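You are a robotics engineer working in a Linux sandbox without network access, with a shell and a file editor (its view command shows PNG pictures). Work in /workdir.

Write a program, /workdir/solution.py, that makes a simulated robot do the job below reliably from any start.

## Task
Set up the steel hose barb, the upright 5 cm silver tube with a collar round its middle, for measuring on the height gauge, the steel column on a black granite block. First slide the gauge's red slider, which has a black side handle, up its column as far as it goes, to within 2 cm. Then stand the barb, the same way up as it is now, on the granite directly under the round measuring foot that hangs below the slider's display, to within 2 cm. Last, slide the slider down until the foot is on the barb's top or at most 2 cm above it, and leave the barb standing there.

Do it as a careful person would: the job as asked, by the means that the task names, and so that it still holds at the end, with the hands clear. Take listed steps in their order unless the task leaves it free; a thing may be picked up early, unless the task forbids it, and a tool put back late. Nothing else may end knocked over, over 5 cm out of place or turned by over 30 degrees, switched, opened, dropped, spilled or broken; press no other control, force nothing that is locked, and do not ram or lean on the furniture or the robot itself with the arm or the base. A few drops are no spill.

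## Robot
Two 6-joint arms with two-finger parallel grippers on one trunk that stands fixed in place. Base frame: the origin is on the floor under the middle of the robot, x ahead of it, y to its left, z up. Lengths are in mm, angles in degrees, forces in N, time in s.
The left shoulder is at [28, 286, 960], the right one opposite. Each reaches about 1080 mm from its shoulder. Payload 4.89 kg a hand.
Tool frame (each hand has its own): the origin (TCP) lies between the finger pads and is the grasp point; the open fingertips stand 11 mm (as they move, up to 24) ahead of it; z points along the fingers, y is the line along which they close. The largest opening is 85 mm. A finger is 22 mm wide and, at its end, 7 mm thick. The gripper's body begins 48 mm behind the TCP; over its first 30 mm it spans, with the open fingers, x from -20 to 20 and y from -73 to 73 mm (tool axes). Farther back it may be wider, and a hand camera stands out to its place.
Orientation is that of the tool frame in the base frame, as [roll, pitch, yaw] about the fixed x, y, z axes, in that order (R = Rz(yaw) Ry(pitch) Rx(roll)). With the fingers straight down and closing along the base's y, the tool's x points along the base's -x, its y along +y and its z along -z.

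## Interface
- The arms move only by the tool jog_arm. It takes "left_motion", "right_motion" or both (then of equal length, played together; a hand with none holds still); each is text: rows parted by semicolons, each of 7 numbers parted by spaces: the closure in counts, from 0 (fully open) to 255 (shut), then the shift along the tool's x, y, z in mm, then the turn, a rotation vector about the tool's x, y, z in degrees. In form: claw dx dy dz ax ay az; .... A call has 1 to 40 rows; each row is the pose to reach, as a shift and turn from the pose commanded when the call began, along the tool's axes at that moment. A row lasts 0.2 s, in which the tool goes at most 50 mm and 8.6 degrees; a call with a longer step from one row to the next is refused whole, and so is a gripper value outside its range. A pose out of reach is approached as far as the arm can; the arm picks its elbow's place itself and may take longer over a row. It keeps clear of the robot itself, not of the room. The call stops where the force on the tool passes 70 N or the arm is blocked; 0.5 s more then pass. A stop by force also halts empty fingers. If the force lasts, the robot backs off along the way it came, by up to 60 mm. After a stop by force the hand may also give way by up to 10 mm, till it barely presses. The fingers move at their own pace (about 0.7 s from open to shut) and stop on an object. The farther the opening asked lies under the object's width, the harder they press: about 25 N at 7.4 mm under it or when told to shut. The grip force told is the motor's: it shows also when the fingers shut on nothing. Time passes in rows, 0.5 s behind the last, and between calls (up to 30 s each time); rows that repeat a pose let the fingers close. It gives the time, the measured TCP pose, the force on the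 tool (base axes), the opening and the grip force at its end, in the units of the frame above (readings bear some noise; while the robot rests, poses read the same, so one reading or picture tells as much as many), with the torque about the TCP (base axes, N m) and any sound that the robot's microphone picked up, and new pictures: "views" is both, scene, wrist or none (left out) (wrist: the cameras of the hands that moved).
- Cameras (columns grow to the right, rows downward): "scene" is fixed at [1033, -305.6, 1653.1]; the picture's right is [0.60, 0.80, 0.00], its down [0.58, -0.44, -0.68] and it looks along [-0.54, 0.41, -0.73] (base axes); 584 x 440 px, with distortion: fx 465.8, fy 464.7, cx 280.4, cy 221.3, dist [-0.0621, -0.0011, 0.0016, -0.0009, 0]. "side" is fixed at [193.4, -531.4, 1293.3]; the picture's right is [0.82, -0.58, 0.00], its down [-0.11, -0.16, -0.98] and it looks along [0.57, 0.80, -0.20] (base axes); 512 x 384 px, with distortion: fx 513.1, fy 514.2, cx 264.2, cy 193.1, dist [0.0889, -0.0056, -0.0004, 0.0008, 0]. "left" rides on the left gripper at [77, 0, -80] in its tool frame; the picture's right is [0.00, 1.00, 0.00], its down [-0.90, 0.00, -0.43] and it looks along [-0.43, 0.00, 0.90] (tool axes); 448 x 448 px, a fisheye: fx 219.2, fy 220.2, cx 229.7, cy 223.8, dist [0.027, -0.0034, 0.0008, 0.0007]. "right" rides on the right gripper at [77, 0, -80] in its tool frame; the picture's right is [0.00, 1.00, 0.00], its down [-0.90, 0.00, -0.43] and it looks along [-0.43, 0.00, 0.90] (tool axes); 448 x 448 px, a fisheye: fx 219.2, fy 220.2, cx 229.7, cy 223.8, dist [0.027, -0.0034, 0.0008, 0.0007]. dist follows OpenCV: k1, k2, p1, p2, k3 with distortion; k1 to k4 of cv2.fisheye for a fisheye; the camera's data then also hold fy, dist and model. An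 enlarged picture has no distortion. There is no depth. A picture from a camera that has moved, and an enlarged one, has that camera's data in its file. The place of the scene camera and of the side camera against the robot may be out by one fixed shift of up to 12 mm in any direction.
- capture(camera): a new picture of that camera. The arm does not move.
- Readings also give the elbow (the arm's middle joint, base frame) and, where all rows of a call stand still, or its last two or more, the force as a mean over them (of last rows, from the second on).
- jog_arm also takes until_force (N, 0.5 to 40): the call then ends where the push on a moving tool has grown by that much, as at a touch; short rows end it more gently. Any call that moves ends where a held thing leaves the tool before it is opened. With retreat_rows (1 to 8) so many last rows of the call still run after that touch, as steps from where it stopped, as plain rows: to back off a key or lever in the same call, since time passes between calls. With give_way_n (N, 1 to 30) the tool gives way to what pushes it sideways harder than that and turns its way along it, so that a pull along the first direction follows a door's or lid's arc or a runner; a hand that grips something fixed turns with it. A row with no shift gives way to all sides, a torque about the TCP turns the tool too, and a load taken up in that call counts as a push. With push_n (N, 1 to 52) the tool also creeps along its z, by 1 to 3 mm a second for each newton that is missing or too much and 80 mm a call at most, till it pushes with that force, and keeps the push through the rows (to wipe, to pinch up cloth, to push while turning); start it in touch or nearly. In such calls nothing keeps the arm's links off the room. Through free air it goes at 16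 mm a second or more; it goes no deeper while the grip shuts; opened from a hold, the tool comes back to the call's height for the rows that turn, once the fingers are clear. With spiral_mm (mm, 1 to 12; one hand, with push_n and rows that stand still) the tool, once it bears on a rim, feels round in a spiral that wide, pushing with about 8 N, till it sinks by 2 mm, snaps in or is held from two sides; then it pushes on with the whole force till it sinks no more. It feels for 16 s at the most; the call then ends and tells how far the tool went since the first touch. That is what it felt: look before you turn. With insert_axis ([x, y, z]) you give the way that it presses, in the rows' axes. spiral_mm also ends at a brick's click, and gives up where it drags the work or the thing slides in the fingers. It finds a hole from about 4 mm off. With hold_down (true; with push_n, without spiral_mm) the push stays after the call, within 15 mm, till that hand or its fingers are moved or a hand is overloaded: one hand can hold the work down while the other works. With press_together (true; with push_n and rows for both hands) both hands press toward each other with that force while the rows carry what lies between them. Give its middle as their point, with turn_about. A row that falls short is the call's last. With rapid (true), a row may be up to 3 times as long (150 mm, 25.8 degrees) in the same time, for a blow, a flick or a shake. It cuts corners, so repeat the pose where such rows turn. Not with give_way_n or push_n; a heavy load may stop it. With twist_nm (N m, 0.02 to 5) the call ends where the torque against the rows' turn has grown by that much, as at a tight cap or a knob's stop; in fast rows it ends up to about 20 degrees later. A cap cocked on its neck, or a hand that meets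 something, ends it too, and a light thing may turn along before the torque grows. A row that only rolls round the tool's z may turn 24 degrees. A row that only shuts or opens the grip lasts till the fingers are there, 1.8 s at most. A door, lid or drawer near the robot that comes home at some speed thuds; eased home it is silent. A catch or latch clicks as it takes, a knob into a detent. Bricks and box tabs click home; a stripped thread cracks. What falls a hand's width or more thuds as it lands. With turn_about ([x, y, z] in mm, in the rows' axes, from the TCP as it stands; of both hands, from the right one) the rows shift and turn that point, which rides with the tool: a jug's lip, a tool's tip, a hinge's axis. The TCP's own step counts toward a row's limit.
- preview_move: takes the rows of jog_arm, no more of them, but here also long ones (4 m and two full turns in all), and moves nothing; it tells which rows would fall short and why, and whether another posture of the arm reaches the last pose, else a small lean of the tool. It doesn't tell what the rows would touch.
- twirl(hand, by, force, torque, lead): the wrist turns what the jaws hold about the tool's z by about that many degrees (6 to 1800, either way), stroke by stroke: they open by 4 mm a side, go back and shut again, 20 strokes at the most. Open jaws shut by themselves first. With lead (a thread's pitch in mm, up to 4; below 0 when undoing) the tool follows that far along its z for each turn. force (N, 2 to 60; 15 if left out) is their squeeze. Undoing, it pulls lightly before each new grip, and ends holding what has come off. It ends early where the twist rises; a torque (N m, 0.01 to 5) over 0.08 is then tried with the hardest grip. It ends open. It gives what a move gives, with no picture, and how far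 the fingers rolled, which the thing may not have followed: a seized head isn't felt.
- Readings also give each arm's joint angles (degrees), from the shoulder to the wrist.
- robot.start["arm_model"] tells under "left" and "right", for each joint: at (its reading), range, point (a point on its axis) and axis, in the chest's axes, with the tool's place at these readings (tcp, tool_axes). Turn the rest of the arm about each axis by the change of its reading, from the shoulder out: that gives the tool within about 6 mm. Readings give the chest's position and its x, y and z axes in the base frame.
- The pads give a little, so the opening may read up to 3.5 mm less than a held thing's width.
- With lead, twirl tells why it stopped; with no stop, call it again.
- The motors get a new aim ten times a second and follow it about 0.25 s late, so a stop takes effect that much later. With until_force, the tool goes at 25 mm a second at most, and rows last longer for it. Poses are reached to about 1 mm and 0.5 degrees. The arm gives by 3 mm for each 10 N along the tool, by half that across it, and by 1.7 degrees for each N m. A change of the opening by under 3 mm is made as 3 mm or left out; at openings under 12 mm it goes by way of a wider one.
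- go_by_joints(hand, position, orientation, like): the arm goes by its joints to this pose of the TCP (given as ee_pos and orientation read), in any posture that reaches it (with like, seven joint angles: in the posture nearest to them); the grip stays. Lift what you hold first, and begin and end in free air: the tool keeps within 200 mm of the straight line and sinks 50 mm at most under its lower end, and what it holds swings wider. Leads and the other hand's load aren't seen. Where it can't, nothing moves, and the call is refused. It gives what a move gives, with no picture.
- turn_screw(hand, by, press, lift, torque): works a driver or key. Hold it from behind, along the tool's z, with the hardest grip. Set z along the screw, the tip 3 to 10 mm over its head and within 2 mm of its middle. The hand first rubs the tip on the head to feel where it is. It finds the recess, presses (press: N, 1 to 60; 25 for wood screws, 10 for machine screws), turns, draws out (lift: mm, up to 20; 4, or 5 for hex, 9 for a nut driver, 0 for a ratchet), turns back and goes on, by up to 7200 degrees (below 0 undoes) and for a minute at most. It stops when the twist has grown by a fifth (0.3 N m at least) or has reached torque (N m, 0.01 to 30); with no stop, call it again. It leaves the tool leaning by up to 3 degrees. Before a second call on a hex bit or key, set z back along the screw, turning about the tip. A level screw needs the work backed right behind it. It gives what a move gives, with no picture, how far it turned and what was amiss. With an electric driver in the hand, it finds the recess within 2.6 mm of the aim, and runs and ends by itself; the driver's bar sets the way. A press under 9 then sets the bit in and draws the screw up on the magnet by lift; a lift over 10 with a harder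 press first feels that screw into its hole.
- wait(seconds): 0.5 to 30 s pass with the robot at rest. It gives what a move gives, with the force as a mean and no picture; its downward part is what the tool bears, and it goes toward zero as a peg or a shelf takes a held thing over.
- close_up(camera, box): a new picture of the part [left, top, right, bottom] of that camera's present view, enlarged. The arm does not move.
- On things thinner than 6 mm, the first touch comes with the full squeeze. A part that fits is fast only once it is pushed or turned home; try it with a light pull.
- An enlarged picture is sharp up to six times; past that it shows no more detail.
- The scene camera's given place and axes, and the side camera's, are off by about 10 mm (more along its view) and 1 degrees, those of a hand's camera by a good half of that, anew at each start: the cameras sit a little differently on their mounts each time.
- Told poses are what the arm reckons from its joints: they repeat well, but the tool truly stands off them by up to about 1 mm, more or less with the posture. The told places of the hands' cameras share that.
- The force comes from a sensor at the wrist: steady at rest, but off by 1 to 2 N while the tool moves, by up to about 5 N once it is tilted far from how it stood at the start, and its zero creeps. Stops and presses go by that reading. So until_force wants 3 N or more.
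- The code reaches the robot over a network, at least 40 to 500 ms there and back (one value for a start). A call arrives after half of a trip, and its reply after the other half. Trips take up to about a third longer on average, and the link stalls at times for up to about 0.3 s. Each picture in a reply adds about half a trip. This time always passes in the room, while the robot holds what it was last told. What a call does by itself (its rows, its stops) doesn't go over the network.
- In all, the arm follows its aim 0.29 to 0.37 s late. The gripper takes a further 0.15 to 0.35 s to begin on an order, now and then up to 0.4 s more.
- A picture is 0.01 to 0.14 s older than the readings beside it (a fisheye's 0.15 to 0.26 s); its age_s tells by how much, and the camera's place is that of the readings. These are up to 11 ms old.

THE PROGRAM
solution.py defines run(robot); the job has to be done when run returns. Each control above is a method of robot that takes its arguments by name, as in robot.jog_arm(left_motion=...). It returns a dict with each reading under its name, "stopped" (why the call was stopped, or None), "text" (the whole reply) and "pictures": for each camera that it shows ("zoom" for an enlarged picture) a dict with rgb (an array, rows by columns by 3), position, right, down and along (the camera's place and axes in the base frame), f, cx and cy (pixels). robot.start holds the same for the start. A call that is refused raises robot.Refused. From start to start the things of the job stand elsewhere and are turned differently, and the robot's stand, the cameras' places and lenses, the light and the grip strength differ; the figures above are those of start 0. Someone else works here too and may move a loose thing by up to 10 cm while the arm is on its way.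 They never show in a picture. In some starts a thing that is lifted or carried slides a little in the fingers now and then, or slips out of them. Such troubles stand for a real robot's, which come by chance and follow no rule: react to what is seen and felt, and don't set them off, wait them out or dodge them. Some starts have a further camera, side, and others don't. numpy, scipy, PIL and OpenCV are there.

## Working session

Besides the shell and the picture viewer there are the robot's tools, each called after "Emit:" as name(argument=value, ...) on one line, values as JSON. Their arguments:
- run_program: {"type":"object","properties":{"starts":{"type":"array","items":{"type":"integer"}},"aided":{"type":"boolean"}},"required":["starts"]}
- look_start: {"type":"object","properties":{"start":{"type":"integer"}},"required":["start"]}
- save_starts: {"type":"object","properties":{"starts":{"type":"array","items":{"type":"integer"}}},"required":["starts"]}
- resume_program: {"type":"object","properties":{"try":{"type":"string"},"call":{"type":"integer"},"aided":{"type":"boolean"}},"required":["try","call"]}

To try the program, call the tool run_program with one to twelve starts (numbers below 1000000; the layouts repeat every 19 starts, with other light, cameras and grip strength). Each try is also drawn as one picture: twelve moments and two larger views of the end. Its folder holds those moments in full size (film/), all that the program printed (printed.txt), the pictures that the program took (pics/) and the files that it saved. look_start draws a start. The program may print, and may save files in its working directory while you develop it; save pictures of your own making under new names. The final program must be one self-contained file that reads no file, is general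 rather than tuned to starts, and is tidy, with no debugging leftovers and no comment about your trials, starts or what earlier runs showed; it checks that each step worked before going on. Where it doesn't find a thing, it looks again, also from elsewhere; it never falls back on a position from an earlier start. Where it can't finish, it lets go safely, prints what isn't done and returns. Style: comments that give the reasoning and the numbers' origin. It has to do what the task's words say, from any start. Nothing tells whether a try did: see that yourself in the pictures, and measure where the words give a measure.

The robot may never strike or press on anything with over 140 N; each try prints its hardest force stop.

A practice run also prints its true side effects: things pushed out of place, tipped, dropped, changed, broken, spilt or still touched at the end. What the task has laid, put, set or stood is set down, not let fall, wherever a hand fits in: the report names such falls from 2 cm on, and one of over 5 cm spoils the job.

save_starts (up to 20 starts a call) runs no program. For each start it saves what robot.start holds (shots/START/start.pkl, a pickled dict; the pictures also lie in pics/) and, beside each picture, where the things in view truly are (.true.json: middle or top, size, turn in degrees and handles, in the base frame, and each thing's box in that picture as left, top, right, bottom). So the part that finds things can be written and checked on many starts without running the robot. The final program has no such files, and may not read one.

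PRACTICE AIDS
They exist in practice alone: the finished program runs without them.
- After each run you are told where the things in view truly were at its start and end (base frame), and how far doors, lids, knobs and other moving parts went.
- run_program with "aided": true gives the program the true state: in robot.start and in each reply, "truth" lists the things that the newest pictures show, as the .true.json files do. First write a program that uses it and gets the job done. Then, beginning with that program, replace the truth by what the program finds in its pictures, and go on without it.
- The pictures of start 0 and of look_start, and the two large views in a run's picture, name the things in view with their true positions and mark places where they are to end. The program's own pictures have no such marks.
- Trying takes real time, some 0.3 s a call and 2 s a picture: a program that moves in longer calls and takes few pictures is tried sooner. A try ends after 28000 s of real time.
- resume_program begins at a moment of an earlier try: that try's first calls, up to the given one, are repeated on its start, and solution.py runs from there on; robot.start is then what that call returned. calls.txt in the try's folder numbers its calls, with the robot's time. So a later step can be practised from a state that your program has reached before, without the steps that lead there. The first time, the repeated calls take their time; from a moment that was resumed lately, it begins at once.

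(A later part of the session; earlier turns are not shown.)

View /workdir/pics/wrist_a.png

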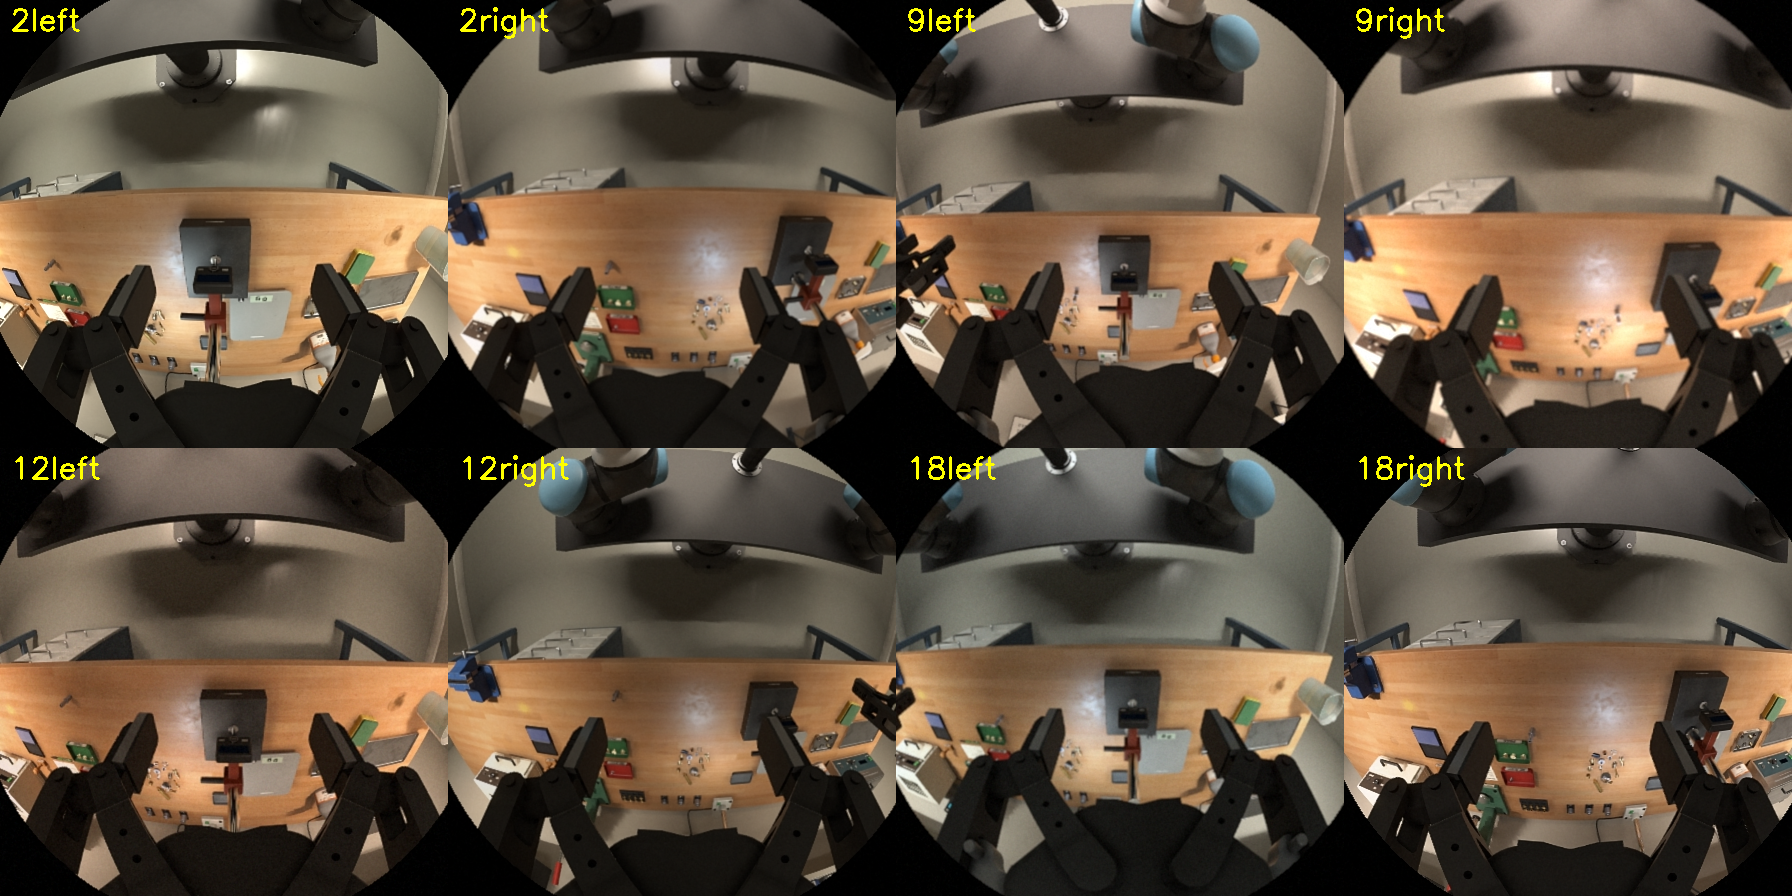

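```bash
mkdir -p /workdir/dev; cd /workdir; cat > dev/base.py <<'E'
import numpy as np, cv2, pickle
from scipy.spatial.transform import Rotation as Rot

def aim(yaw, tilt, flip=False):
    """tool axes: fingers lean `tilt` deg from straight down toward heading `yaw`"""
    R = Rot.from_euler('z', yaw, degrees=True).as_matrix() @ Rot.from_euler('y', -tilt, degrees=True).as_matrix() @ np.diag([-1., 1, -1])
    return R @ np.diag([-1., -1, 1]) if flip else R

class Bot:
    def __init__(s, robot):
        s.r = robot; s.last = robot.start; s.claw = {'left': 0, 'right': 0}; s.n = 0
    def pose(s, h):
        return np.array(s.last[h + '_ee_pos'], float), Rot.from_euler('xyz', s.last[h + '_orientation'], degrees=True).as_matrix()
    def rows(s, h, p, R, step=40., turn=7., claw=None):
        p0, R0 = s.pose(h)
        d = R0.T @ (np.array(p, float) - p0); rv = Rot.from_matrix(R0.T @ R).as_rotvec(degrees=True)
        n = int(max(1, np.ceil(np.linalg.norm(d) / step), np.ceil(np.linalg.norm(rv) / turn)))
        c = s.claw[h] if claw is None else claw
        return ['%d %.2f %.2f %.2f %.3f %.3f %.3f' % (c, *(d * k / n), *(rv * k / n)) for k in range(1, n + 1)]
    def move(s, h, p, R=None, step=40., turn=7., **kw):
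        if R is None: R = s.pose(h)[1]
        while True:
            rows = s.rows(h, p, R, step, turn)
            s.last = s.r.jog_arm(**{h + '_motion': ';'.join(rows[:40])}, **kw)
            if len(rows) <= 40 or s.last['stopped']: break
        q = s.pose(h)[0]
        print('move', h, np.round(p, 1), '->', q, 'F', s.last[h + '_force'], 'J', s.last[h + '_joint angles'], s.last['stopped'])
        return s.last
    def grip(s, h, c, n=2, **kw):
        s.claw[h] = c
        s.last = s.r.jog_arm(**{h + '_motion': ';'.join(['%d 0 0 0 0 0 0' % c] * n)}, **kw)
        print('grip', h, c, s.last[h + '_gripper_width'], s.last[h + '_grip_force'], s.last[h + '_force'], s.last[h + '_ft_torque'], s.last[h + '_ee_pos'], s.last['stopped'])
        return s.last
    def save(s, name, pic):
        pickle.dump(pic, open('%02d_%s.pkl' % (s.n, name), 'wb')); s.n += 1
        return pic
    def cap(s, c, name=''):
        s.last = s.r.capture(camera=c)
        return s.save(c + name, s.last['pictures'][c])
    def zoom(s, c, ref, P, half, name=''):
        u, v = project(ref, P)
        H, W = ref['rgb'].shape[:2]
        u = np.clip(u, half, W - half); v = np.clip(v, half, H - half)
        s.last = s.r.close_up(camera=c, box=[int(u - half), int(v - half), int(u + half), int(v + half)])
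        return s.save('zoom' + c + name, s.last['pictures']['zoom'])

def project(c, P):
    d = np.asarray(P, float) - c['position']
    x, y, z = d @ c['right'], d @ c['down'], d @ c['along']
    m = c.get('model')
    if m == 'fisheye':
        r = np.hypot(x, y) + 1e-12; t = np.arctan2(r, z); k = c['dist']
        td = t * (1 + k[0] * t**2 + k[1] * t**4 + k[2] * t**6 + k[3] * t**8)
        a, b = x / r * td, y / r * td
    else:
        a, b = x / z, y / z
        if m == 'radial':
            k1, k2, p1, p2, k3 = c['dist']; r2 = a * a + b * b; g = 1 + k1 * r2 + k2 * r2**2 + k3 * r2**3
            a, b = a * g + 2 * p1 * a * b + p2 * (r2 + 2 * a * a), b * g + p1 * (r2 + 2 * b * b) + 2 * p2 * a * b
    return np.stack([c['f'] * a + c['cx'], c.get('fy', c['f']) * b + c['cy']], -1)
E
cat dev/base.py > solution.py; cat >> solution.py <<'E'

def run(robot):
    b = Bot(robot)
    side = robot.start['pictures']['side']; scene = robot.start['pictures']['scene']
    z = b.zoom('side', side, [720,150,1000], 110, 'gauge')
    print(b.last['text']); print({k:(v.shape if k=='rgb' else v) for k,v in z.items()})
    b.zoom('side', side, [844,-36,886], 30, 'barb')
    b.move('left', [400,400,1270])
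    b.move('right', [560,-36,1100], aim(0,45))
    b.move('right', [760,-36,950], aim(0,45))
    p = b.cap('right'); z = b.zoom('right', p, [844,-36,886], 37, 'barb')
    print(b.last['text']); print({k:(v.shape if k=='rgb' else v) for k,v in z.items()})
    p = b.cap('side'); b.zoom('side', p, [690,-36,990], 130, 'hand')
    p = b.cap('scene'); b.zoom('scene', p, [690,-36,990], 100, 'hand')
    b.move('right', [740,-80,1030], aim(0,45))
    b.move('right', [740,-80,1030], aim(90,45))
    p = b.cap('right'); b.zoom('right', p, [720,150,990], 110, 'gauge')
    b.move('right', [780,10,1030], aim(90,45))
    p = b.cap('right'); b.zoom('right', p, [720,150,990], 110, 'gauge')
    p = b.cap('side'); b.zoom('side', p, [760,-40,1050], 130, 'hand')
    b.move('right', [600,-80,1030], aim(45,45))
    b.move('right', [560,150,1000], aim(0,45))
    p = b.cap('right'); b.zoom('right', p, [700,150,990], 110, 'gauge')
    p = b.cap('scene'); p = b.cap('side'); p = b.cap('left')
E
```

```text
(no output)
```

Emit:
run_program(starts=[0], aided=true)

```text
start 0: the program crashed; ended at 1 s after 2 calls; force stops 0; side effects: none; picture: runs/002_start0/film.png
truly, at the start (base frame, mm): slider of the height gauge middle [729.0, 148.0, 989.0], slid to 13.9 (shut 140.0, open 0.0); steel hose barb middle [844.0, -36.0, 886.0], turned -175.0 degrees; granite under the gauge's foot top [680.0, 150.0, 905.0], turned -90.0 degrees; on key of the height gauge middle [664.0, 150.0, 973.0], slid to -0.0 (shut 0.0, open 2.0)
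truly, at the end (base frame, mm): slider of the height gauge middle [729.0, 148.0, 989.0], slid to 13.9 (shut 140.0, open 0.0); steel hose barb middle [844.0, -36.0, 886.0], turned -175.0 degrees; granite under the gauge's foot top [680.0, 150.0, 905.0], turned -90.0 degrees; on key of the height gauge middle [664.0, 150.0, 973.0], slid to -0.0 (shut 0.0, open 2.0)
truly, parts that move: slider of the height gauge slides from 140 (shut) to 0 (open) mm: 13.9 at the start, 13.9 to 13.9 on the way, 13.9 at the end; on key of the height gauge slides from 0 (shut) to 2 (open) mm: -0 at the start, -0 to -0 on the way, -0 at the end
1.76 times; it has an f, cx and cy of its own
{'position': array([ 193.4, -531.4, 1293.3]), 'right': array([ 0.8152, -0.5792,  0.    ]), 'down': array([-0.1148, -0.1616, -0.9801]), 'along': array([ 0.5677,  0.799 , -0.1983]), 'f': 904.7, 'cx': 223.3, 'cy': 77.4, 'age_s': 0.019, 'rgb': (384, 512, 3)}
Traceback (most recent call last):
  File "solution.py", line 68, in run
    b.move('left', [400,400,1270])
    ~~~~~~^^^^^^^^^^^^^^^^^^^^^^^^
  File "solution.py", line 21, in move
    if R is None: R = s.pose(h)[1]
                      ~~~~~~^^^
  File "solution.py", line 13, in pose
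    return np.array(s.last[h + '_ee_pos'], float), Rot.from_euler('xyz', s.last[h + '_orientation'], degrees=True).as_matrix()
                    ~~~~~~^^^^^^^^^^^^^^^
KeyError: 'left_ee_pos'
```

```bash
cd /workdir; for f in dev/base.py solution.py; do python3 - $f <<'E'
import sys
s=open(sys.argv[1]).read()
s=s.replace("s.last = s.r.capture(camera=c)\n        return s.save(c + name, s.last['pictures'][c])","s.shot = s.r.capture(camera=c)\n        return s.save(c + name, s.shot['pictures'][c])")
s=s.replace("s.last = s.r.close_up(","s.shot = s.r.close_up(").replace("s.last['pictures']['zoom']","s.shot['pictures']['zoom']").replace("b.last['text']","b.shot['text']")
open(sys.argv[1],'w').write(s)
E
done; ls -R runs | head -30
```

```text
runs:
002_start0

runs/002_start0:
00_zoomsidegauge.pkl
01_zoomsidebarb.pkl
calls.txt
film
film.png
pics
printed.txt
solution.py

runs/002_start0/film:
00_0s.png
01_0s.png
02_0s.png
03_0s.png
04_0s.png
05_0s.png
06_1s.png
07_1s.png
08_1s.png
09_1s.png
10_1s.png
11_1s.png

runs/002_start0/pics:
000_left.json
000_left.png
```

Emit:
run_program(starts=[0], aided=true)

```text
start 0: the program ran to its end; ended at 28 s after 27 calls; force stops 0; side effects: none; picture: runs/003_start0/film.png
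truly, at the start (base frame, mm): slider of the height gauge middle [729.0, 148.0, 989.0], slid to 13.9 (shut 140.0, open 0.0); steel hose barb middle [844.0, -36.0, 886.0], turned -175.0 degrees; granite under the gauge's foot top [680.0, 150.0, 905.0], turned -90.0 degrees; on key of the height gauge middle [664.0, 150.0, 973.0], slid to -0.0 (shut 0.0, open 2.0)
truly, at the end (base frame, mm): slider of the height gauge middle [729.0, 148.0, 989.0], slid to 13.9 (shut 140.0, open 0.0); steel hose barb middle [844.0, -36.0, 886.0], turned -175.0 degrees; granite under the gauge's foot top [680.0, 150.0, 905.0], turned -90.0 degrees; on key of the height gauge middle [664.0, 150.0, 973.0], slid to -0.0 (shut 0.0, open 2.0); height gauge middle [710.0, 150.0, 1007.0], turned -90.0 degrees; parts scale tare button middle [839.0, 210.0, 879.0], slid to -0.0 (shut 0.0, open 2.0); parts scale middle [925.0, 265.0, 869.0], turned -90.0 degrees; steel lock nut middle [886.0, -62.0, 862.0], turned -179.0 degrees; bronze bush middle [883.0, -90.0, 865.0], turned -90.0 degrees; brass fork contact middle [925.0, -32.0, 866.0], turned -166.0 degrees; white flanged bearing middle [909.0, -71.0, 864.0], turned -90.0 degrees; bronze bush middle [871.0, 425.0, 869.0], turned -136.0 degrees; sponge middle [750.0, 530.0, 876.0]; nickel pipe union middle [938.0, -54.0, 867.0], turned 173.0 degrees; blue plastic cradle middle [894.0, -116.0, 864.0], turned -113.0 degrees
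truly, parts that move: slider of the height gauge slides from 140 (shut) to 0 (open) mm: 13.9 at the start, 13.9 to 13.9 on the way, 13.9 at the end; on key of the height gauge slides from 0 (shut) to 2 (open) mm: -0 at the start, -0 to -0 on the way, -0 at the end; parts scale tare button slides from 0 (shut) to 2 (open) mm: -0 at the start, -0 to -0 on the way, -0 at the end
1.76 times; it has an f, cx and cy of its own
{'position': array([ 193.4, -531.4, 1293.3]), 'right': array([ 0.8152, -0.5792,  0.    ]), 'down': array([-0.1148, -0.1616, -0.9801]), 'along': array([ 0.5677,  0.799 , -0.1983]), 'f': 904.7, 'cx': 223.3, 'cy': 77.4, 'age_s': 0.043, 'rgb': (384, 512, 3)}
move left [ 400  400 1270] -> [ 399.1  399.9 1269.9] F [0.3, -0.5, 0.3] J [-20.1, -20.5, 0.0, 87.4, 66.9, 89.7, -20.1] None
move right [ 560  -36 1100] -> [ 560.3  -35.3 1100.2] F [1.1, -1.0, 2.0] J [34.2, 8.1, 0.0, 108.3, 156.1, 113.5, 25.7] None
move right [760 -36 950] -> [759.  -36.  948.8] F [1.4, -1.6, 2.5] J [24.1, 37.4, 0.0, 91.1, 170.7, 106.7, 17.3] None
5.94 times; it has an f, cx and cy of its own
{'position': array([647.4, -36.5, 951.5]), 'right': array([-5.9e-03,  1.0e+00, -7.0e-04]), 'down': array([0.3357, 0.0026, 0.942 ]), 'along': array([ 0.942 ,  0.0053, -0.3357]), 'f': 1301.7, 'cx': 228.0, 'cy': 198.3, 'age_s': 0.21, 'rgb': (448, 448, 3)}
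move right [ 740  -80 1030] -> [ 740.1  -80.5 1029.5] F [0.8, -1.1, 2.0] J [21.1, 26.7, 0.0, 95.2, 165.1, 104.8, 15.3] None
move right [ 740  -80 1030] -> [ 740.   -79.9 1031. ] F [-1.6, -0.5, 1.8] J [2.9, 30.7, 0.0, 78.5, 112.3, 44.9, -85.9] None
move right [ 780   10 1030] -> [ 779.6   10.8 1029.5] F [-1.6, -0.5, 0.7] J [9.8, 40.5, 0.0, 63.9, 113.7, 45.9, -76.5] None
move right [ 600  -80 1030] -> [ 599.4  -80.4 1029.5] F [0.3, -1.1, 2.0] J [11.0, 9.2, 0.0, 119.2, 168.4, 66.7, -25.2] None
move right [ 560  150 1000] -> [ 560.8  149.  1000.3] F [1.1, -1.0, 2.5] J [48.1, 32.1, 0.0, 89.1, 154.5, 121.6, 38.4] None
```

```bash
cd /workdir; ls runs/003_start0 runs/003_start0/pics | tr '\n' ' '; cat runs/003_start0/calls.txt | cut -c1-150 | head -12; cat > dev/mont.py <<'E'
import sys, pickle, numpy as np, cv2
def mont(files, out, cols=3, size=None):
    ims=[]
    for f in files:
        im = pickle.load(open(f,'rb'))['rgb'][:,:,::-1].copy() if f.endswith('pkl') else cv2.imread(f)
        ims.append((f,im))
    H=max(i.shape[0] for _,i in ims); W=max(i.shape[1] for _,i in ims)
    T=[]
    for f,im in ims:
        t=np.zeros((H,W,3),np.uint8); t[:im.shape[0],:im.shape[1]]=im
        if size: t=cv2.resize(t,(size,int(size*H/W)),interpolation=cv2.INTER_AREA if size<W else cv2.INTER_CUBIC)
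        cv2.putText(t,f.split('/')[-1][:-4],(4,14),0,.45,(0,255,255),1); T.append(t)
    while len(T)%cols: T.append(np.zeros_like(T[0]))
    cv2.imwrite(out,np.vstack([np.hstack(T[i:i+cols]) for i in range(0,len(T),cols)]))
if __name__=='__main__':
    mont(sys.argv[4:], sys.argv[1], int(sys.argv[2]), int(sys.argv[3]) or None)
E
python3 dev/mont.py pics/m1.png 3 0 runs/003_start0/0[0-3,5,7]*.pkl;  python3 dev/mont.py pics/m2.png 3 0 runs/003_start0/{09,10,11,13,14,15}*.pkl
```

```text
runs/003_start0: 00_zoomsidegauge.pkl 01_zoomsidebarb.pkl 02_right.pkl 03_zoomrightbarb.pkl 04_side.pkl 05_zoomsidehand.pkl 06_scene.pkl 07_zoomscenehand.pkl 08_right.pkl 09_zoomrightgauge.pkl 10_right.pkl 11_zoomrightgauge.pkl 12_side.pkl 13_zoomsidehand.pkl 14_right.pkl 15_zoomrightgauge.pkl 16_scene.pkl 17_side.pkl 18_left.pkl calls.txt film film.png pics printed.txt solution.py  runs/003_start0/pics: 000_left.json 000_left.png 000_right.json 000_right.png 000_scene.json 000_scene.png 000_side.json 000_side.png 001_zoom.json 001_zoom.png 002_zoom.json 002_zoom.png 007_right.json 007_right.png 008_zoom.json 008_zoom.png 009_side.json 009_side.png 010_zoom.json 010_zoom.png 011_scene.json 011_scene.png 012_zoom.json 012_zoom.png 016_right.json 016_right.png 017_zoom.json 017_zoom.png 019_right.json 019_right.png 020_zoom.json 020_zoom.png 021_side.json 021_side.png 022_zoom.json 022_zoom.png 026_right.json 026_right.png 027_zoom.json 027_zoom.png 028_scene.json 028_scene.png 029_side.json 029_side.png 030_left.json 030_left.png 1 0.2 s close_up
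2 0.8 s close_up
3 3.0 s jog_arm
4 5.5 s jog_arm
5 7.8 s jog_arm
6 8.1 s capture
7 8.6 s close_up
8 9.1 s capture
9 9.6 s close_up
10 10.1 s capture
11 10.6 s close_up
12 12.3 s jog_arm
```

View /workdir/pics/m1.png

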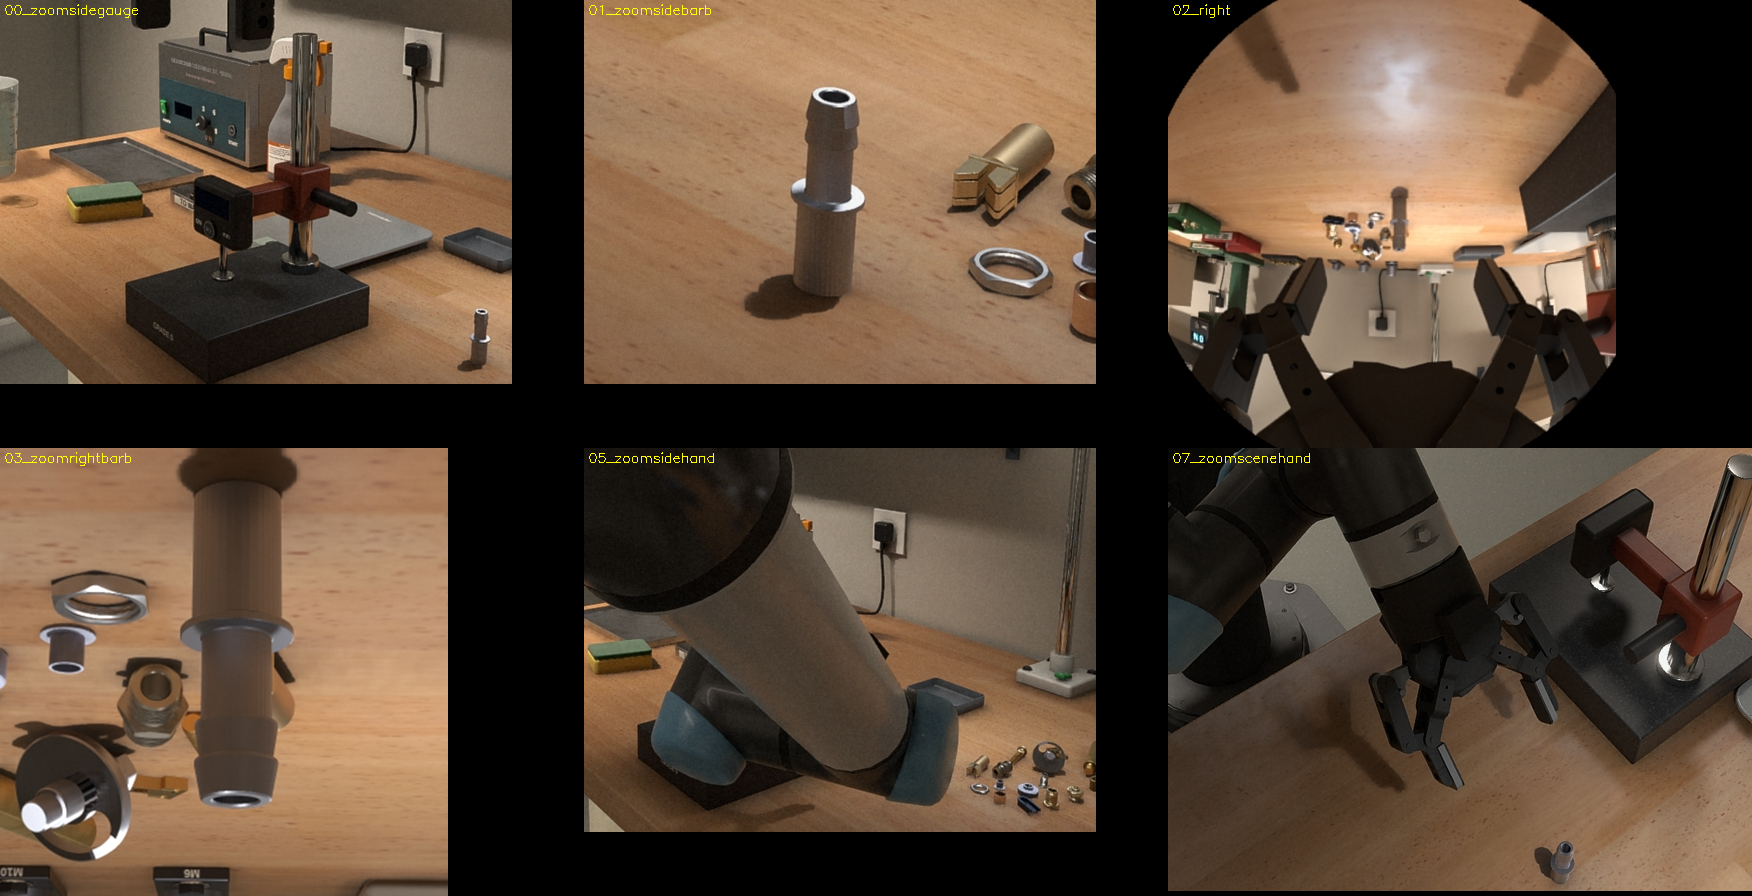

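View /workdir/pics/m2.png

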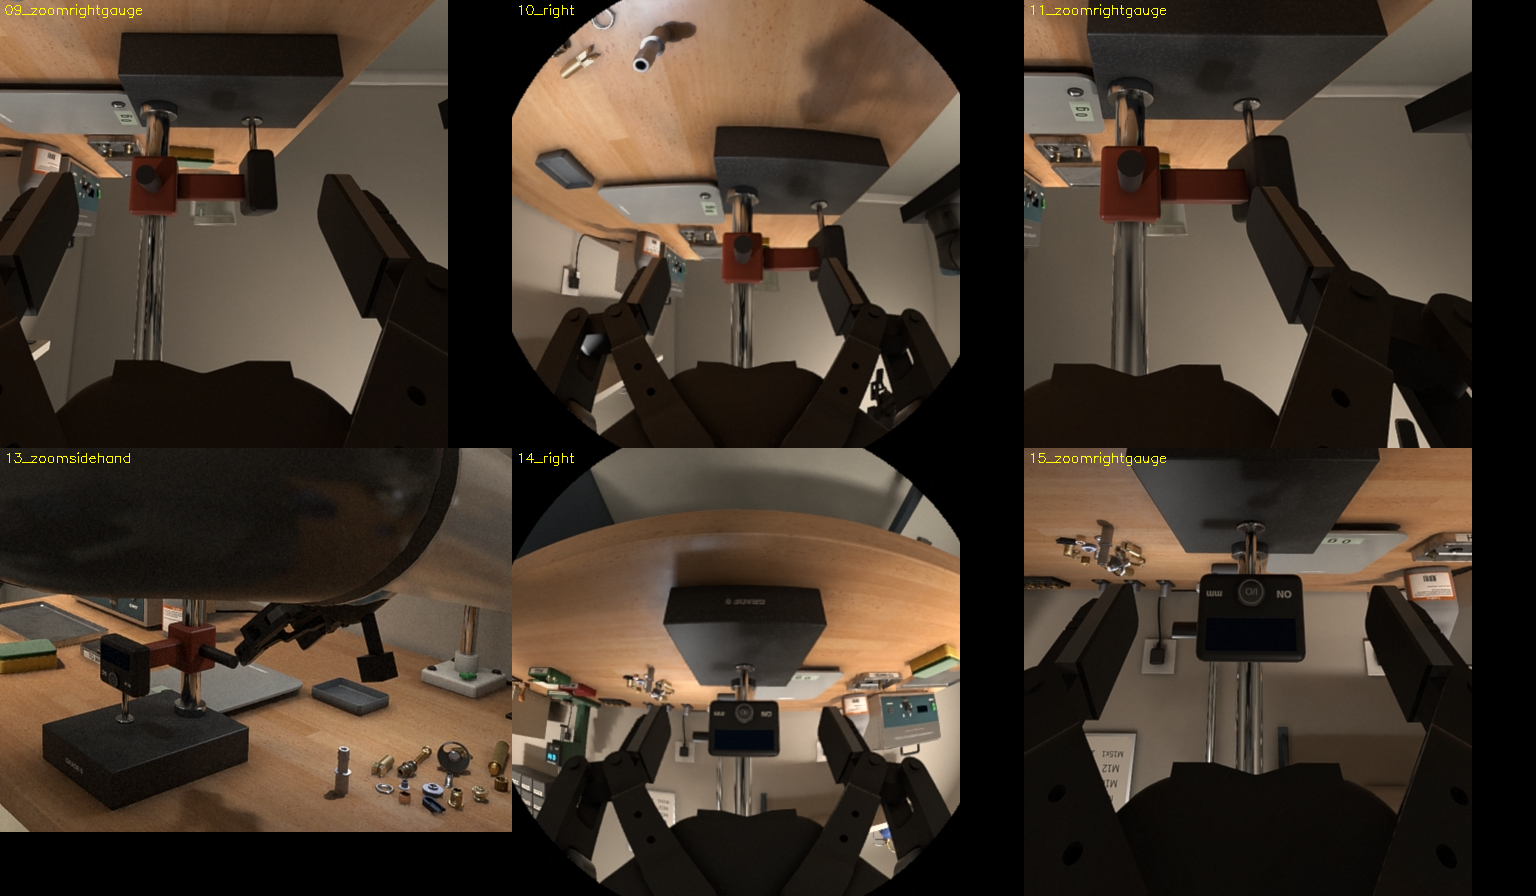

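```bash
cd /workdir; cat > dev/geo.py <<'E'
import sys; sys.path.insert(0,'/workdir/dev')
from base import *
from scipy.optimize import least_squares
def L(f): return pickle.load(open(f,'rb'))
def tri(obs, x0=(800,0,1100)):
    r=least_squares(lambda P: np.concatenate([project(c,P+np.array(o))-np.array(uv) for c,uv,o in obs]), x0)
    return r.x.round(1), r.fun.round(1)
def onplane(c,uv,axis,val):
    o=[i for i in range(3) if i!=axis]
    def P(q):
        p=np.zeros(3); p[axis]=val; p[o]=q; return p
    return P(least_squares(lambda q: project(c,P(q))-np.array(uv), np.array([750,100,950.])[o]).x).round(1)
def ortho(c,axis,val,lo,hi,res=.25,grid=10):
    o=[i for i in range(3) if i!=axis]
    a=np.arange(lo[0],hi[0],res); b=np.arange(hi[1],lo[1],-res)
    P=np.zeros((len(b),len(a),3)); P[...,axis]=val; P[...,o[0]]=a[None]; P[...,o[1]]=b[:,None]
    uv=project(c,P).astype(np.float32)
    im=cv2.remap(c['rgb'],uv[...,0],uv[...,1],cv2.INTER_CUBIC)
    im=(255*(im/255.)**.55).astype(np.uint8)[:,:,::-1].copy()
    for x in np.arange(np.ceil(lo[0]/grid)*grid,hi[0],grid):
        for y in np.arange(np.ceil(lo[1]/grid)*grid,hi[1],grid):
            cv2.circle(im,(int((x-lo[0])/res),int((hi[1]-y)/res)),1,(0,255,0),-1)
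    for x in np.arange(np.ceil(lo[0]/grid/2)*grid*2,hi[0],grid*2): cv2.putText(im,'%d'%x,(int((x-lo[0])/res)-12,12),0,.4,(0,255,255),1)
    for y in np.arange(np.ceil(lo[1]/grid/2)*grid*2,hi[1],grid*2): cv2.putText(im,'%d'%y,(0,int((hi[1]-y)/res)+4),0,.4,(0,255,255),1)
    return im
E
python3 - <<'E'
import sys; sys.path.insert(0,'/workdir/dev')
from geo import *
S=lambda s:L(f'shots/{s}/start.pkl')['pictures']['scene']
print('lamp', tri([(S(0),(493,337),(0,0,0)),(S(3),(435,325),(-50,0,0)),(S(4),(515,100),(0,50,0)),(S(9),(255,35),(-50,50,0)),(S(6),(121,43),(-50,0,0))]))
R='runs/003_start0/'
a=ortho(L(R+'09_zoomrightgauge.pkl'),1,150,(640,890),(830,1050),.25)
b=ortho(L(R+'15_zoomrightgauge.pkl'),0,664,(60,890),(220,1050),.25)
c=ortho(L(R+'03_zoomrightbarb.pkl'),0,844,(-56,854),(-16,918),.1,5)
cv2.imwrite('pics/o.png',np.hstack([a,b,c]))
E
```

```text
lamp (array([ 990.8,  -41. , 1294.9]), array([ 3.1,  3.3,  1. , -4.5, -1.3, -5.1,  1.2,  3.2,  7.1,  2.5]))
```

View /workdir/pics/o.png

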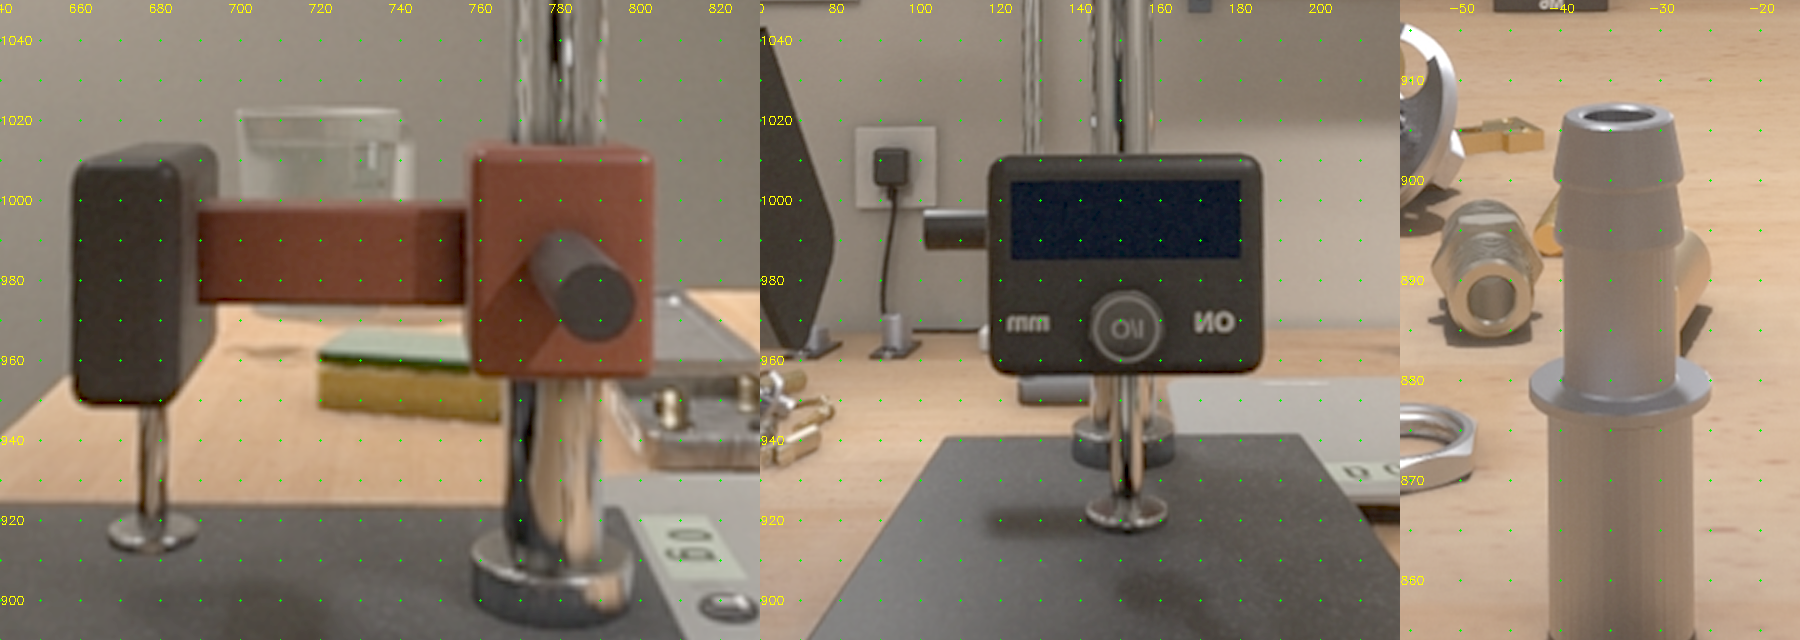

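```bash
cd /workdir; cat dev/base.py > solution.py; cat >> solution.py <<'E'

def truth(rep, name):
    for t in rep.get('truth', []) if isinstance(rep.get('truth'), list) else rep['truth']['things']:
        if t['name'].startswith(name): return t

def run(robot):
    b = Bot(robot); H='right'
    goal = np.array(truth(robot.start,'granite')['top']); hd = np.array(truth(robot.start,'slider')['handles'][0])
    barb = np.array(truth(robot.start,'steel hose')['centre']); barb[2] = 860
    b.move('left', [400,400,1270])
    R = aim(90,45); z = R[:,2]
    g = hd + [0,-5,0]
    b.move(H, g - 90*z + [0,0,60], R)
    b.move(H, g - 60*z, R)
    p = b.cap(H); b.zoom(H, p, hd, 60)
    b.grip(H, 100)
    b.move(H, g, R, step=15)
    b.grip(H, 255, 3)
    print(b.last['text'])
    b.cap(H)
    b.move(H, g+[0,0,15], R, step=4)
    b.move(H, g+[0,0,60], R, step=8)
    b.move(H, g+[0,0,110], R, step=8)
    b.move(H, g+[0,0,140], R, step=3, until_force=8)
    print(b.last['text'])
    b.grip(H, 255, 3)
    top = b.pose(H)[0]
    b.cap(H)
    b.grip(H, 100, 3)
    b.move(H, top - 70*z, R, step=20)
    p = b.cap(H); t = truth(b.shot,'slider'); print(t)
    R0 = aim(0,45); z0 = R0[:,2]
    b.move(H, barb + [-60,0,170], R0)
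    b.cap(H); t = truth(b.shot,'steel hose'); print(t)
    barb = np.array(t['centre']); barb[2] = 860
    b.move(H, barb + [-60,0,90], R0)
    p = b.cap(H); t = truth(b.shot,'steel hose'); print(t)
    b.zoom(H, p, barb+[0,0,25], 45)
    barb = np.array(t['centre']); barb[2] = 860
    off = np.array([-9,0,52.])
    b.move(H, barb + off, R0, step=15)
    p = b.cap(H); print(truth(b.shot,'steel hose'))
    b.grip(H, 255, 3)
    p = b.cap(H); print(truth(b.shot,'steel hose')); b.zoom(H, p, barb+[0,0,30], 60)
    b.move(H, barb + off + [0,0,60], R0, step=15)
    p = b.cap(H); print(truth(b.shot,'steel hose'), b.last[H+'_gripper_width']); b.zoom(H, p, barb+[0,0,90], 60)
    b.move(H, [goal[0]-9, goal[1]-110, goal[2]+52+15], R0, step=25)
    p = b.cap(H); print(truth(b.shot,'steel hose'), b.last[H+'_gripper_width'])
    b.move(H, goal + off + [0,0,15], R0, step=25)
    p = b.cap(H); print(truth(b.shot,'steel hose'), b.last[H+'_gripper_width']); b.zoom(H, p, goal+[0,0,40], 60)
    b.move(H, goal + off + [0,0,-5], R0, step=1.5, until_force=3)
    print(b.last['text'])
    p = b.cap(H); print(truth(b.shot,'steel hose'))
    b.grip(H, 100, 3)
    b.move(H, goal + off + [-70,0,30], R0, step=15)
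    p = b.cap(H); print(truth(b.shot,'steel hose')); b.zoom(H, p, goal+[0,0,40], 60)
    b.move(H, goal + [-100,-200,140], R0)
    b.move(H, top - 70*z, R)
    b.move(H, top, R, step=15)
    b.grip(H, 255, 3)
    b.move(H, top-[0,0,81], R, step=8)
    b.grip(H, 100, 3)
    b.move(H, top-[0,0,81] - 70*z, R, step=20)
    p = b.cap(H); print(truth(b.shot,'slider')); b.zoom(H, p, goal+[0,0,50], 60)
E
```

```text
(no output)
```

Emit:
run_program(starts=[0], aided=true)

```text
start 0: the program ran to its end; ended at 78 s after 51 calls; force stops 0; side effects: none; picture: runs/004_start0/film.png
truly, at the start (base frame, mm): slider of the height gauge middle [729.0, 148.0, 989.0], slid to 13.9 (shut 140.0, open 0.0); steel hose barb middle [844.0, -36.0, 886.0], turned -175.0 degrees; granite under the gauge's foot top [680.0, 150.0, 905.0], turned -90.0 degrees; on key of the height gauge middle [664.0, 150.0, 973.0], slid to -0.0 (shut 0.0, open 2.0)
truly, at the end (base frame, mm): slider of the height gauge middle [729.0, 148.0, 1038.0], slid to 62.2 (shut 140.0, open 0.0); steel hose barb middle [680.0, 150.0, 931.0], turned -175.0 degrees; granite under the gauge's foot top [680.0, 150.0, 905.0], turned -90.0 degrees; on key of the height gauge middle [664.0, 150.0, 1021.0], slid to -0.0 (shut 0.0, open 2.0); height gauge middle [710.0, 150.0, 1007.0], turned -90.0 degrees; steel lock nut middle [886.0, -62.0, 862.0], turned -179.0 degrees; parts scale tare button middle [839.0, 210.0, 879.0], slid to -0.0 (shut 0.0, open 2.0); brass fork contact middle [925.0, -32.0, 866.0], turned -166.0 degrees; bronze bush middle [883.0, -90.0, 865.0], turned -90.0 degrees; white flanged bearing middle [909.0, -71.0, 864.0], turned -90.0 degrees; nickel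 pipe union middle [938.0, -54.0, 867.0], turned 173.0 degrees; blue plastic cradle middle [894.0, -116.0, 864.0], turned -113.0 degrees; white plastic roller middle [924.0, -97.0, 865.0], turned -68.0 degrees; threaded brass nipple middle [921.0, -127.0, 869.0], turned 178.0 degrees; threaded nickel sleeve middle [953.0, -98.0, 867.0], turned -174.0 degrees; knurled brass screw middle [985.0, -42.0, 865.0], turned -168.0 degrees
truly, parts that move: slider of the height gauge slides from 140 (shut) to 0 (open) mm: 13.9 at the start, 13.8 to 140 on the way, 62.2 at the end; on key of the height gauge slides from 0 (shut) to 2 (open) mm: -0 at the start, -0 to -0 on the way, -0 at the end; parts scale tare button slides from 0 (shut) to 2 (open) mm: -0 at the start, -0 to -0 on the way, -0 at the end; arm of the inspection lamp turns from 0 (shut) to 70 (open) degrees: 0 at the start, 0 to 0 on the way, 0 at the end
d pose now lies on the row's line, as far along as the tool got
time: 54.6
left_ee_pos: [399.7, 400.4, 1270.0]
left_orientation: [180.0, 0.0, 180.0]
left_force: [0.1, -0.4, 0.0]
left_ft_torque: [0.03, 0.03, 0.0]
left_gripper_width: 85.1
left_grip_force: 0.1
left_joint angles: [-19.9, -20.4, 0.0, 87.3, 66.9, 90.0, -19.9]
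left_elbow: [-77.1, 363.0, 1358.0]
right_ee_pos: [671.2, 149.8, 957.7]
right_orientation: [180.0, 44.8, -180.0]
right_force: [0.6, -1.1, 3.0]
right_ft_torque: [0.17, 0.2, 0.12]
right_gripper_width: 12.9
right_grip_force: 25.4
right_joint angles: [41.6, 43.1, 0.0, 77.6, 157.3, 117.8, 32.2]
right_elbow: [272.9, -222.0, 1270.0]
right joints allow a turn about the tool's z of: [140.0, -200.0]
chest position: [-0.2, 0.0, 959.9]
chest axes: [[1.0, 0.0, 0.0], [0.0, 1.0, 0.0], [0.0, 0.0, 1.0]]
stopped in row 13 (right hand): the force on the tool changed by as much as was asked; the commanded pose now lies on the row's line, as far along as the tool got
{'name': 'steel hose barb', 'centre': [680.0, 150.0, 931.0], 'size': [18.0, 18.0, 51.0], 'yaw': -175.0, 'tilt': 0, 'foot_top_z': [905.0, 956.0]}
grip right 100 51.5 0.0 [0.5, -1.1, 2.4] [0.15, 0.21, 0.11] [671.2, 149.8, 957.8] None
move right [601. 150. 987.] -> [601.  151.  987.3] F [0.7, -2.1, 2.7] J [45.6, 35.9, 0.0, 85.2, 155.9, 120.2, 35.9] None
{'name': 'steel hose barb', 'centre': [680.0, 150.0, 931.0], 'size': [18.0, 18.0, 51.0], 'yaw': -175.0, 'tilt': 0, 'foot_top_z': [905.0, 956.0]}
move right [ 580.  -50. 1045.] -> [ 579.4  -50.8 1044. ] F [0.9, -1.6, 2.5] J [31.3, 12.4, 0.0, 112.6, 165.6, 111.3, 23.2] None
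move right [ 779.9   40.7 1167.4] -> [ 780.3   39.9 1168.9] F [-1.9, -0.7, 1.4] J [11.9, 40.3, 0.0, 44.6, 97.1, 46.5, -73.1] None
move right [ 779.9   90.2 1117.9] -> [ 780.1   89.5 1116.8] F [-1.7, -0.6, 2.2] J [15.5, 44.0, 0.0, 46.6, 105.7, 47.0, -68.2] None
grip right 255 15.7 25.0 [-1.1, -1.3, 1.8] [-0.04, -0.15, -0.07] [780.0, 89.5, 1116.7] None
move right [ 779.9   90.2 1036.9] -> [ 779.7   89.5 1039. ] F [-2.9, -4.4, 4.0] J [15.4, 45.3, 0.0, 55.8, 116.2, 46.9, -68.5] None
grip right 100 52.1 0.1 [-1.9, -0.7, 1.6] [-0.06, -0.21, -0.16] [779.8, 89.4, 1038.9] None
move right [ 779.9   40.7 1086.4] -> [ 780.    41.7 1084.9] F [-1.6, 0.0, 0.7] J [12.1, 40.8, 0.0, 55.7, 108.2, 46.4, -73.1] None
{'name': 'slider of the height gauge', 'centre': [729.0, 148.0, 1038.0], 'handles': [[780.0, 95.0, 1040.0]], 'moves': 'slides', 'axis': [0.0, 0.0, 1.0], 'now': 62.2, 'shut_open': [140.0, 0.0]}
```

```bash
cd /workdir; grep -E "^(move|grip|\{|stopped)" runs/004_start0/printed.txt | head -32 | cut -c1-190; ls runs/004_start0/*.pkl | xargs -n1 basename | tr '\n' ' '; python3 dev/mont.py pics/m1.png 4 0 runs/004_start0/{01,02,07,10,12,15,18,20}*.pkl
```

```text
move left [ 400  400 1270] -> [ 399.1  399.8 1269.9] F [0.4, -0.1, 0.2] J [-20.1, -20.5, 0.0, 87.4, 66.9, 89.7, -20.1] None
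move right [ 780.    26.4 1115.6] -> [ 779.4   27.  1115.2] F [-1.3, -0.1, 1.7] J [10.9, 39.5, 0.0, 53.5, 103.2, 45.8, -75.2] None
move right [ 780.    47.6 1034.4] -> [ 780.8   47.2 1034.4] F [-1.6, 0.0, 1.2] J [12.5, 42.5, 0.0, 60.6, 115.6, 46.5, -72.4] None
grip right 100 52.1 0.1 [-1.2, 0.1, 1.2] [-0.08, -0.14, -0.09] [780.9, 47.0, 1034.7] None
move right [780.  90. 992.] -> [780.4  89.6 991.6] F [-2.1, -0.5, 1.6] J [15.5, 47.2, 0.0, 59.5, 121.9, 47.3, -68.3] None
grip right 255 15.7 24.9 [-0.3, 0.1, 1.4] [-0.06, -0.2, -0.11] [779.9, 90.1, 991.6] None
move right [ 780.   90. 1007.] -> [ 779.9   90.  1006.9] F [-1.8, 2.0, -5.5] J [15.6, 46.6, 0.0, 57.9, 119.2, 47.2, -68.5] None
move right [ 780.   90. 1052.] -> [ 779.8   90.4 1051.9] F [-2.1, 2.7, -6.3] J [15.5, 45.1, 0.0, 54.0, 113.9, 47.1, -68.5] None
move right [ 780.   90. 1102.] -> [ 779.8   90.2 1101.9] F [-0.8, 2.9, -6.6] J [15.5, 44.1, 0.0, 48.6, 107.8, 47.1, -68.5] None
move right [ 780.   90. 1132.] -> [ 779.9   90.2 1117.9] F [-2.1, 2.0, -7.7] J [15.5, 43.9, 0.0, 46.5, 105.7, 47.1, -68.6] stopped in row 9 (right hand): the force on the tool changed by as 
stopped in row 9 (right hand): the force on the tool changed by as much as was asked; the commanded pose now lies on the row's line, as far along as the tool got
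grip right 255 15.7 24.7 [0.6, 4.5, -7.6] [-0.05, -0.18, -0.23] [779.9, 90.2, 1117.9] None
grip right 100 52.1 0.1 [-1.4, -0.4, 0.7] [0.01, -0.18, -0.12] [779.9, 90.1, 1117.9] None
move right [ 779.9   40.7 1167.4] -> [ 779.9   39.1 1167.8] F [-1.9, -0.1, 0.7] J [11.8, 40.3, 0.0, 44.9, 96.9, 45.9, -73.3] None
{'name': 'slider of the height gauge', 'centre': [729.0, 148.0, 1115.0], 'handles': [[780.0, 95.0, 1118.0]], 'moves': 'slides', 'axis': [0.0, 0.0, 1.0], 'now': 140.0, 'shut_open': [140.0, 0.
move right [ 784.  -36. 1030.] -> [ 784.4  -35.8 1029.4] F [0.3, -1.5, 2.5] J [23.2, 34.0, 0.0, 83.4, 160.1, 105.9, 16.9] None
{'name': 'steel hose barb', 'centre': [844.0, -36.0, 886.0], 'size': [18.0, 18.0, 51.0], 'yaw': -175.0, 'tilt': 0, 'foot_top_z': [860.0, 911.0]}
move right [784. -36. 950.] -> [784.2 -36.8 949.9] F [-0.3, -1.3, 2.7] J [23.2, 39.6, 0.0, 86.9, 168.9, 106.1, 16.6] None
{'name': 'steel hose barb', 'centre': [844.0, -36.0, 886.0], 'size': [18.0, 18.0, 51.0], 'yaw': -175.0, 'tilt': 0, 'foot_top_z': [860.0, 911.0]}
move right [835. -36. 912.] -> [834.6 -35.8 912.7] F [0.1, -1.0, 2.5] J [21.8, 47.6, 0.0, 78.7, 169.3, 105.7, 15.9] None
{'name': 'steel hose barb', 'centre': [844.0, -36.0, 886.0], 'size': [18.0, 18.0, 51.0], 'yaw': -175.0, 'tilt': 0, 'foot_top_z': [860.0, 911.0]}
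grip right 255 12.9 24.9 [0.3, -1.0, 2.4] [0.15, 0.18, 0.12] [834.6, -35.9, 912.6] None
{'name': 'steel hose barb', 'centre': [844.0, -36.0, 886.0], 'size': [18.0, 18.0, 51.0], 'yaw': -175.0, 'tilt': 0, 'foot_top_z': [860.0, 911.0]}
move right [835. -36. 972.] -> [835.5 -36.5 971. ] F [0.5, -1.4, 1.8] J [21.5, 43.1, 0.0, 76.9, 162.9, 104.8, 15.6] None
{'name': 'steel hose barb', 'centre': [845.0, -36.0, 945.0], 'size': [18.0, 18.0, 51.0], 'yaw': -175.0, 'tilt': 0, 'foot_top_z': [919.0, 970.0]} 12.9
move right [671.  40. 972.] -> [671.1  40.3 972.3] F [1.2, -1.6, 2.4] J [34.1, 33.1, 0.0, 94.0, 166.8, 113.1, 25.5] None
{'name': 'steel hose barb', 'centre': [680.0, 40.0, 945.0], 'size': [18.0, 18.0, 51.0], 'yaw': -175.0, 'tilt': 0, 'foot_top_z': [920.0, 971.0]} 12.9
move right [671. 150. 972.] -> [670.9 150.1 971.4] F [0.7, -2.0, 2.7] J [41.7, 42.3, 0.0, 77.1, 156.1, 118.3, 32.0] None
{'name': 'steel hose barb', 'centre': [680.0, 150.0, 944.0], 'size': [18.0, 18.0, 51.0], 'yaw': -175.0, 'tilt': 0, 'foot_top_z': [919.0, 970.0]} 12.9
move right [671. 150. 952.] -> [671.2 149.8 957.7] F [0.6, -1.1, 3.0] J [41.6, 43.1, 0.0, 77.6, 157.3, 117.8, 32.2] stopped in row 13 (right hand): the force on the tool changed by as much a
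stopped in row 13 (right hand): the force on the tool changed by as much as was asked; the commanded pose now lies on the row's line, as far along as the tool got
{'name': 'steel hose barb', 'centre': [680.0, 150.0, 931.0], 'size': [18.0, 18.0, 51.0], 'yaw': -175.0, 'tilt': 0, 'foot_top_z': [905.0, 956.0]}
00_right.pkl 01_zoomright.pkl 02_right.pkl 03_right.pkl 04_right.pkl 05_right.pkl 06_right.pkl 07_zoomright.pkl 08_right.pkl 09_right.pkl 10_zoomright.pkl 11_right.pkl 12_zoomright.pkl 13_right.pkl 14_right.pkl 15_zoomright.pkl 16_right.pkl 17_right.pkl 18_zoomright.pkl 19_right.pkl 20_zoomright.pkl 
```

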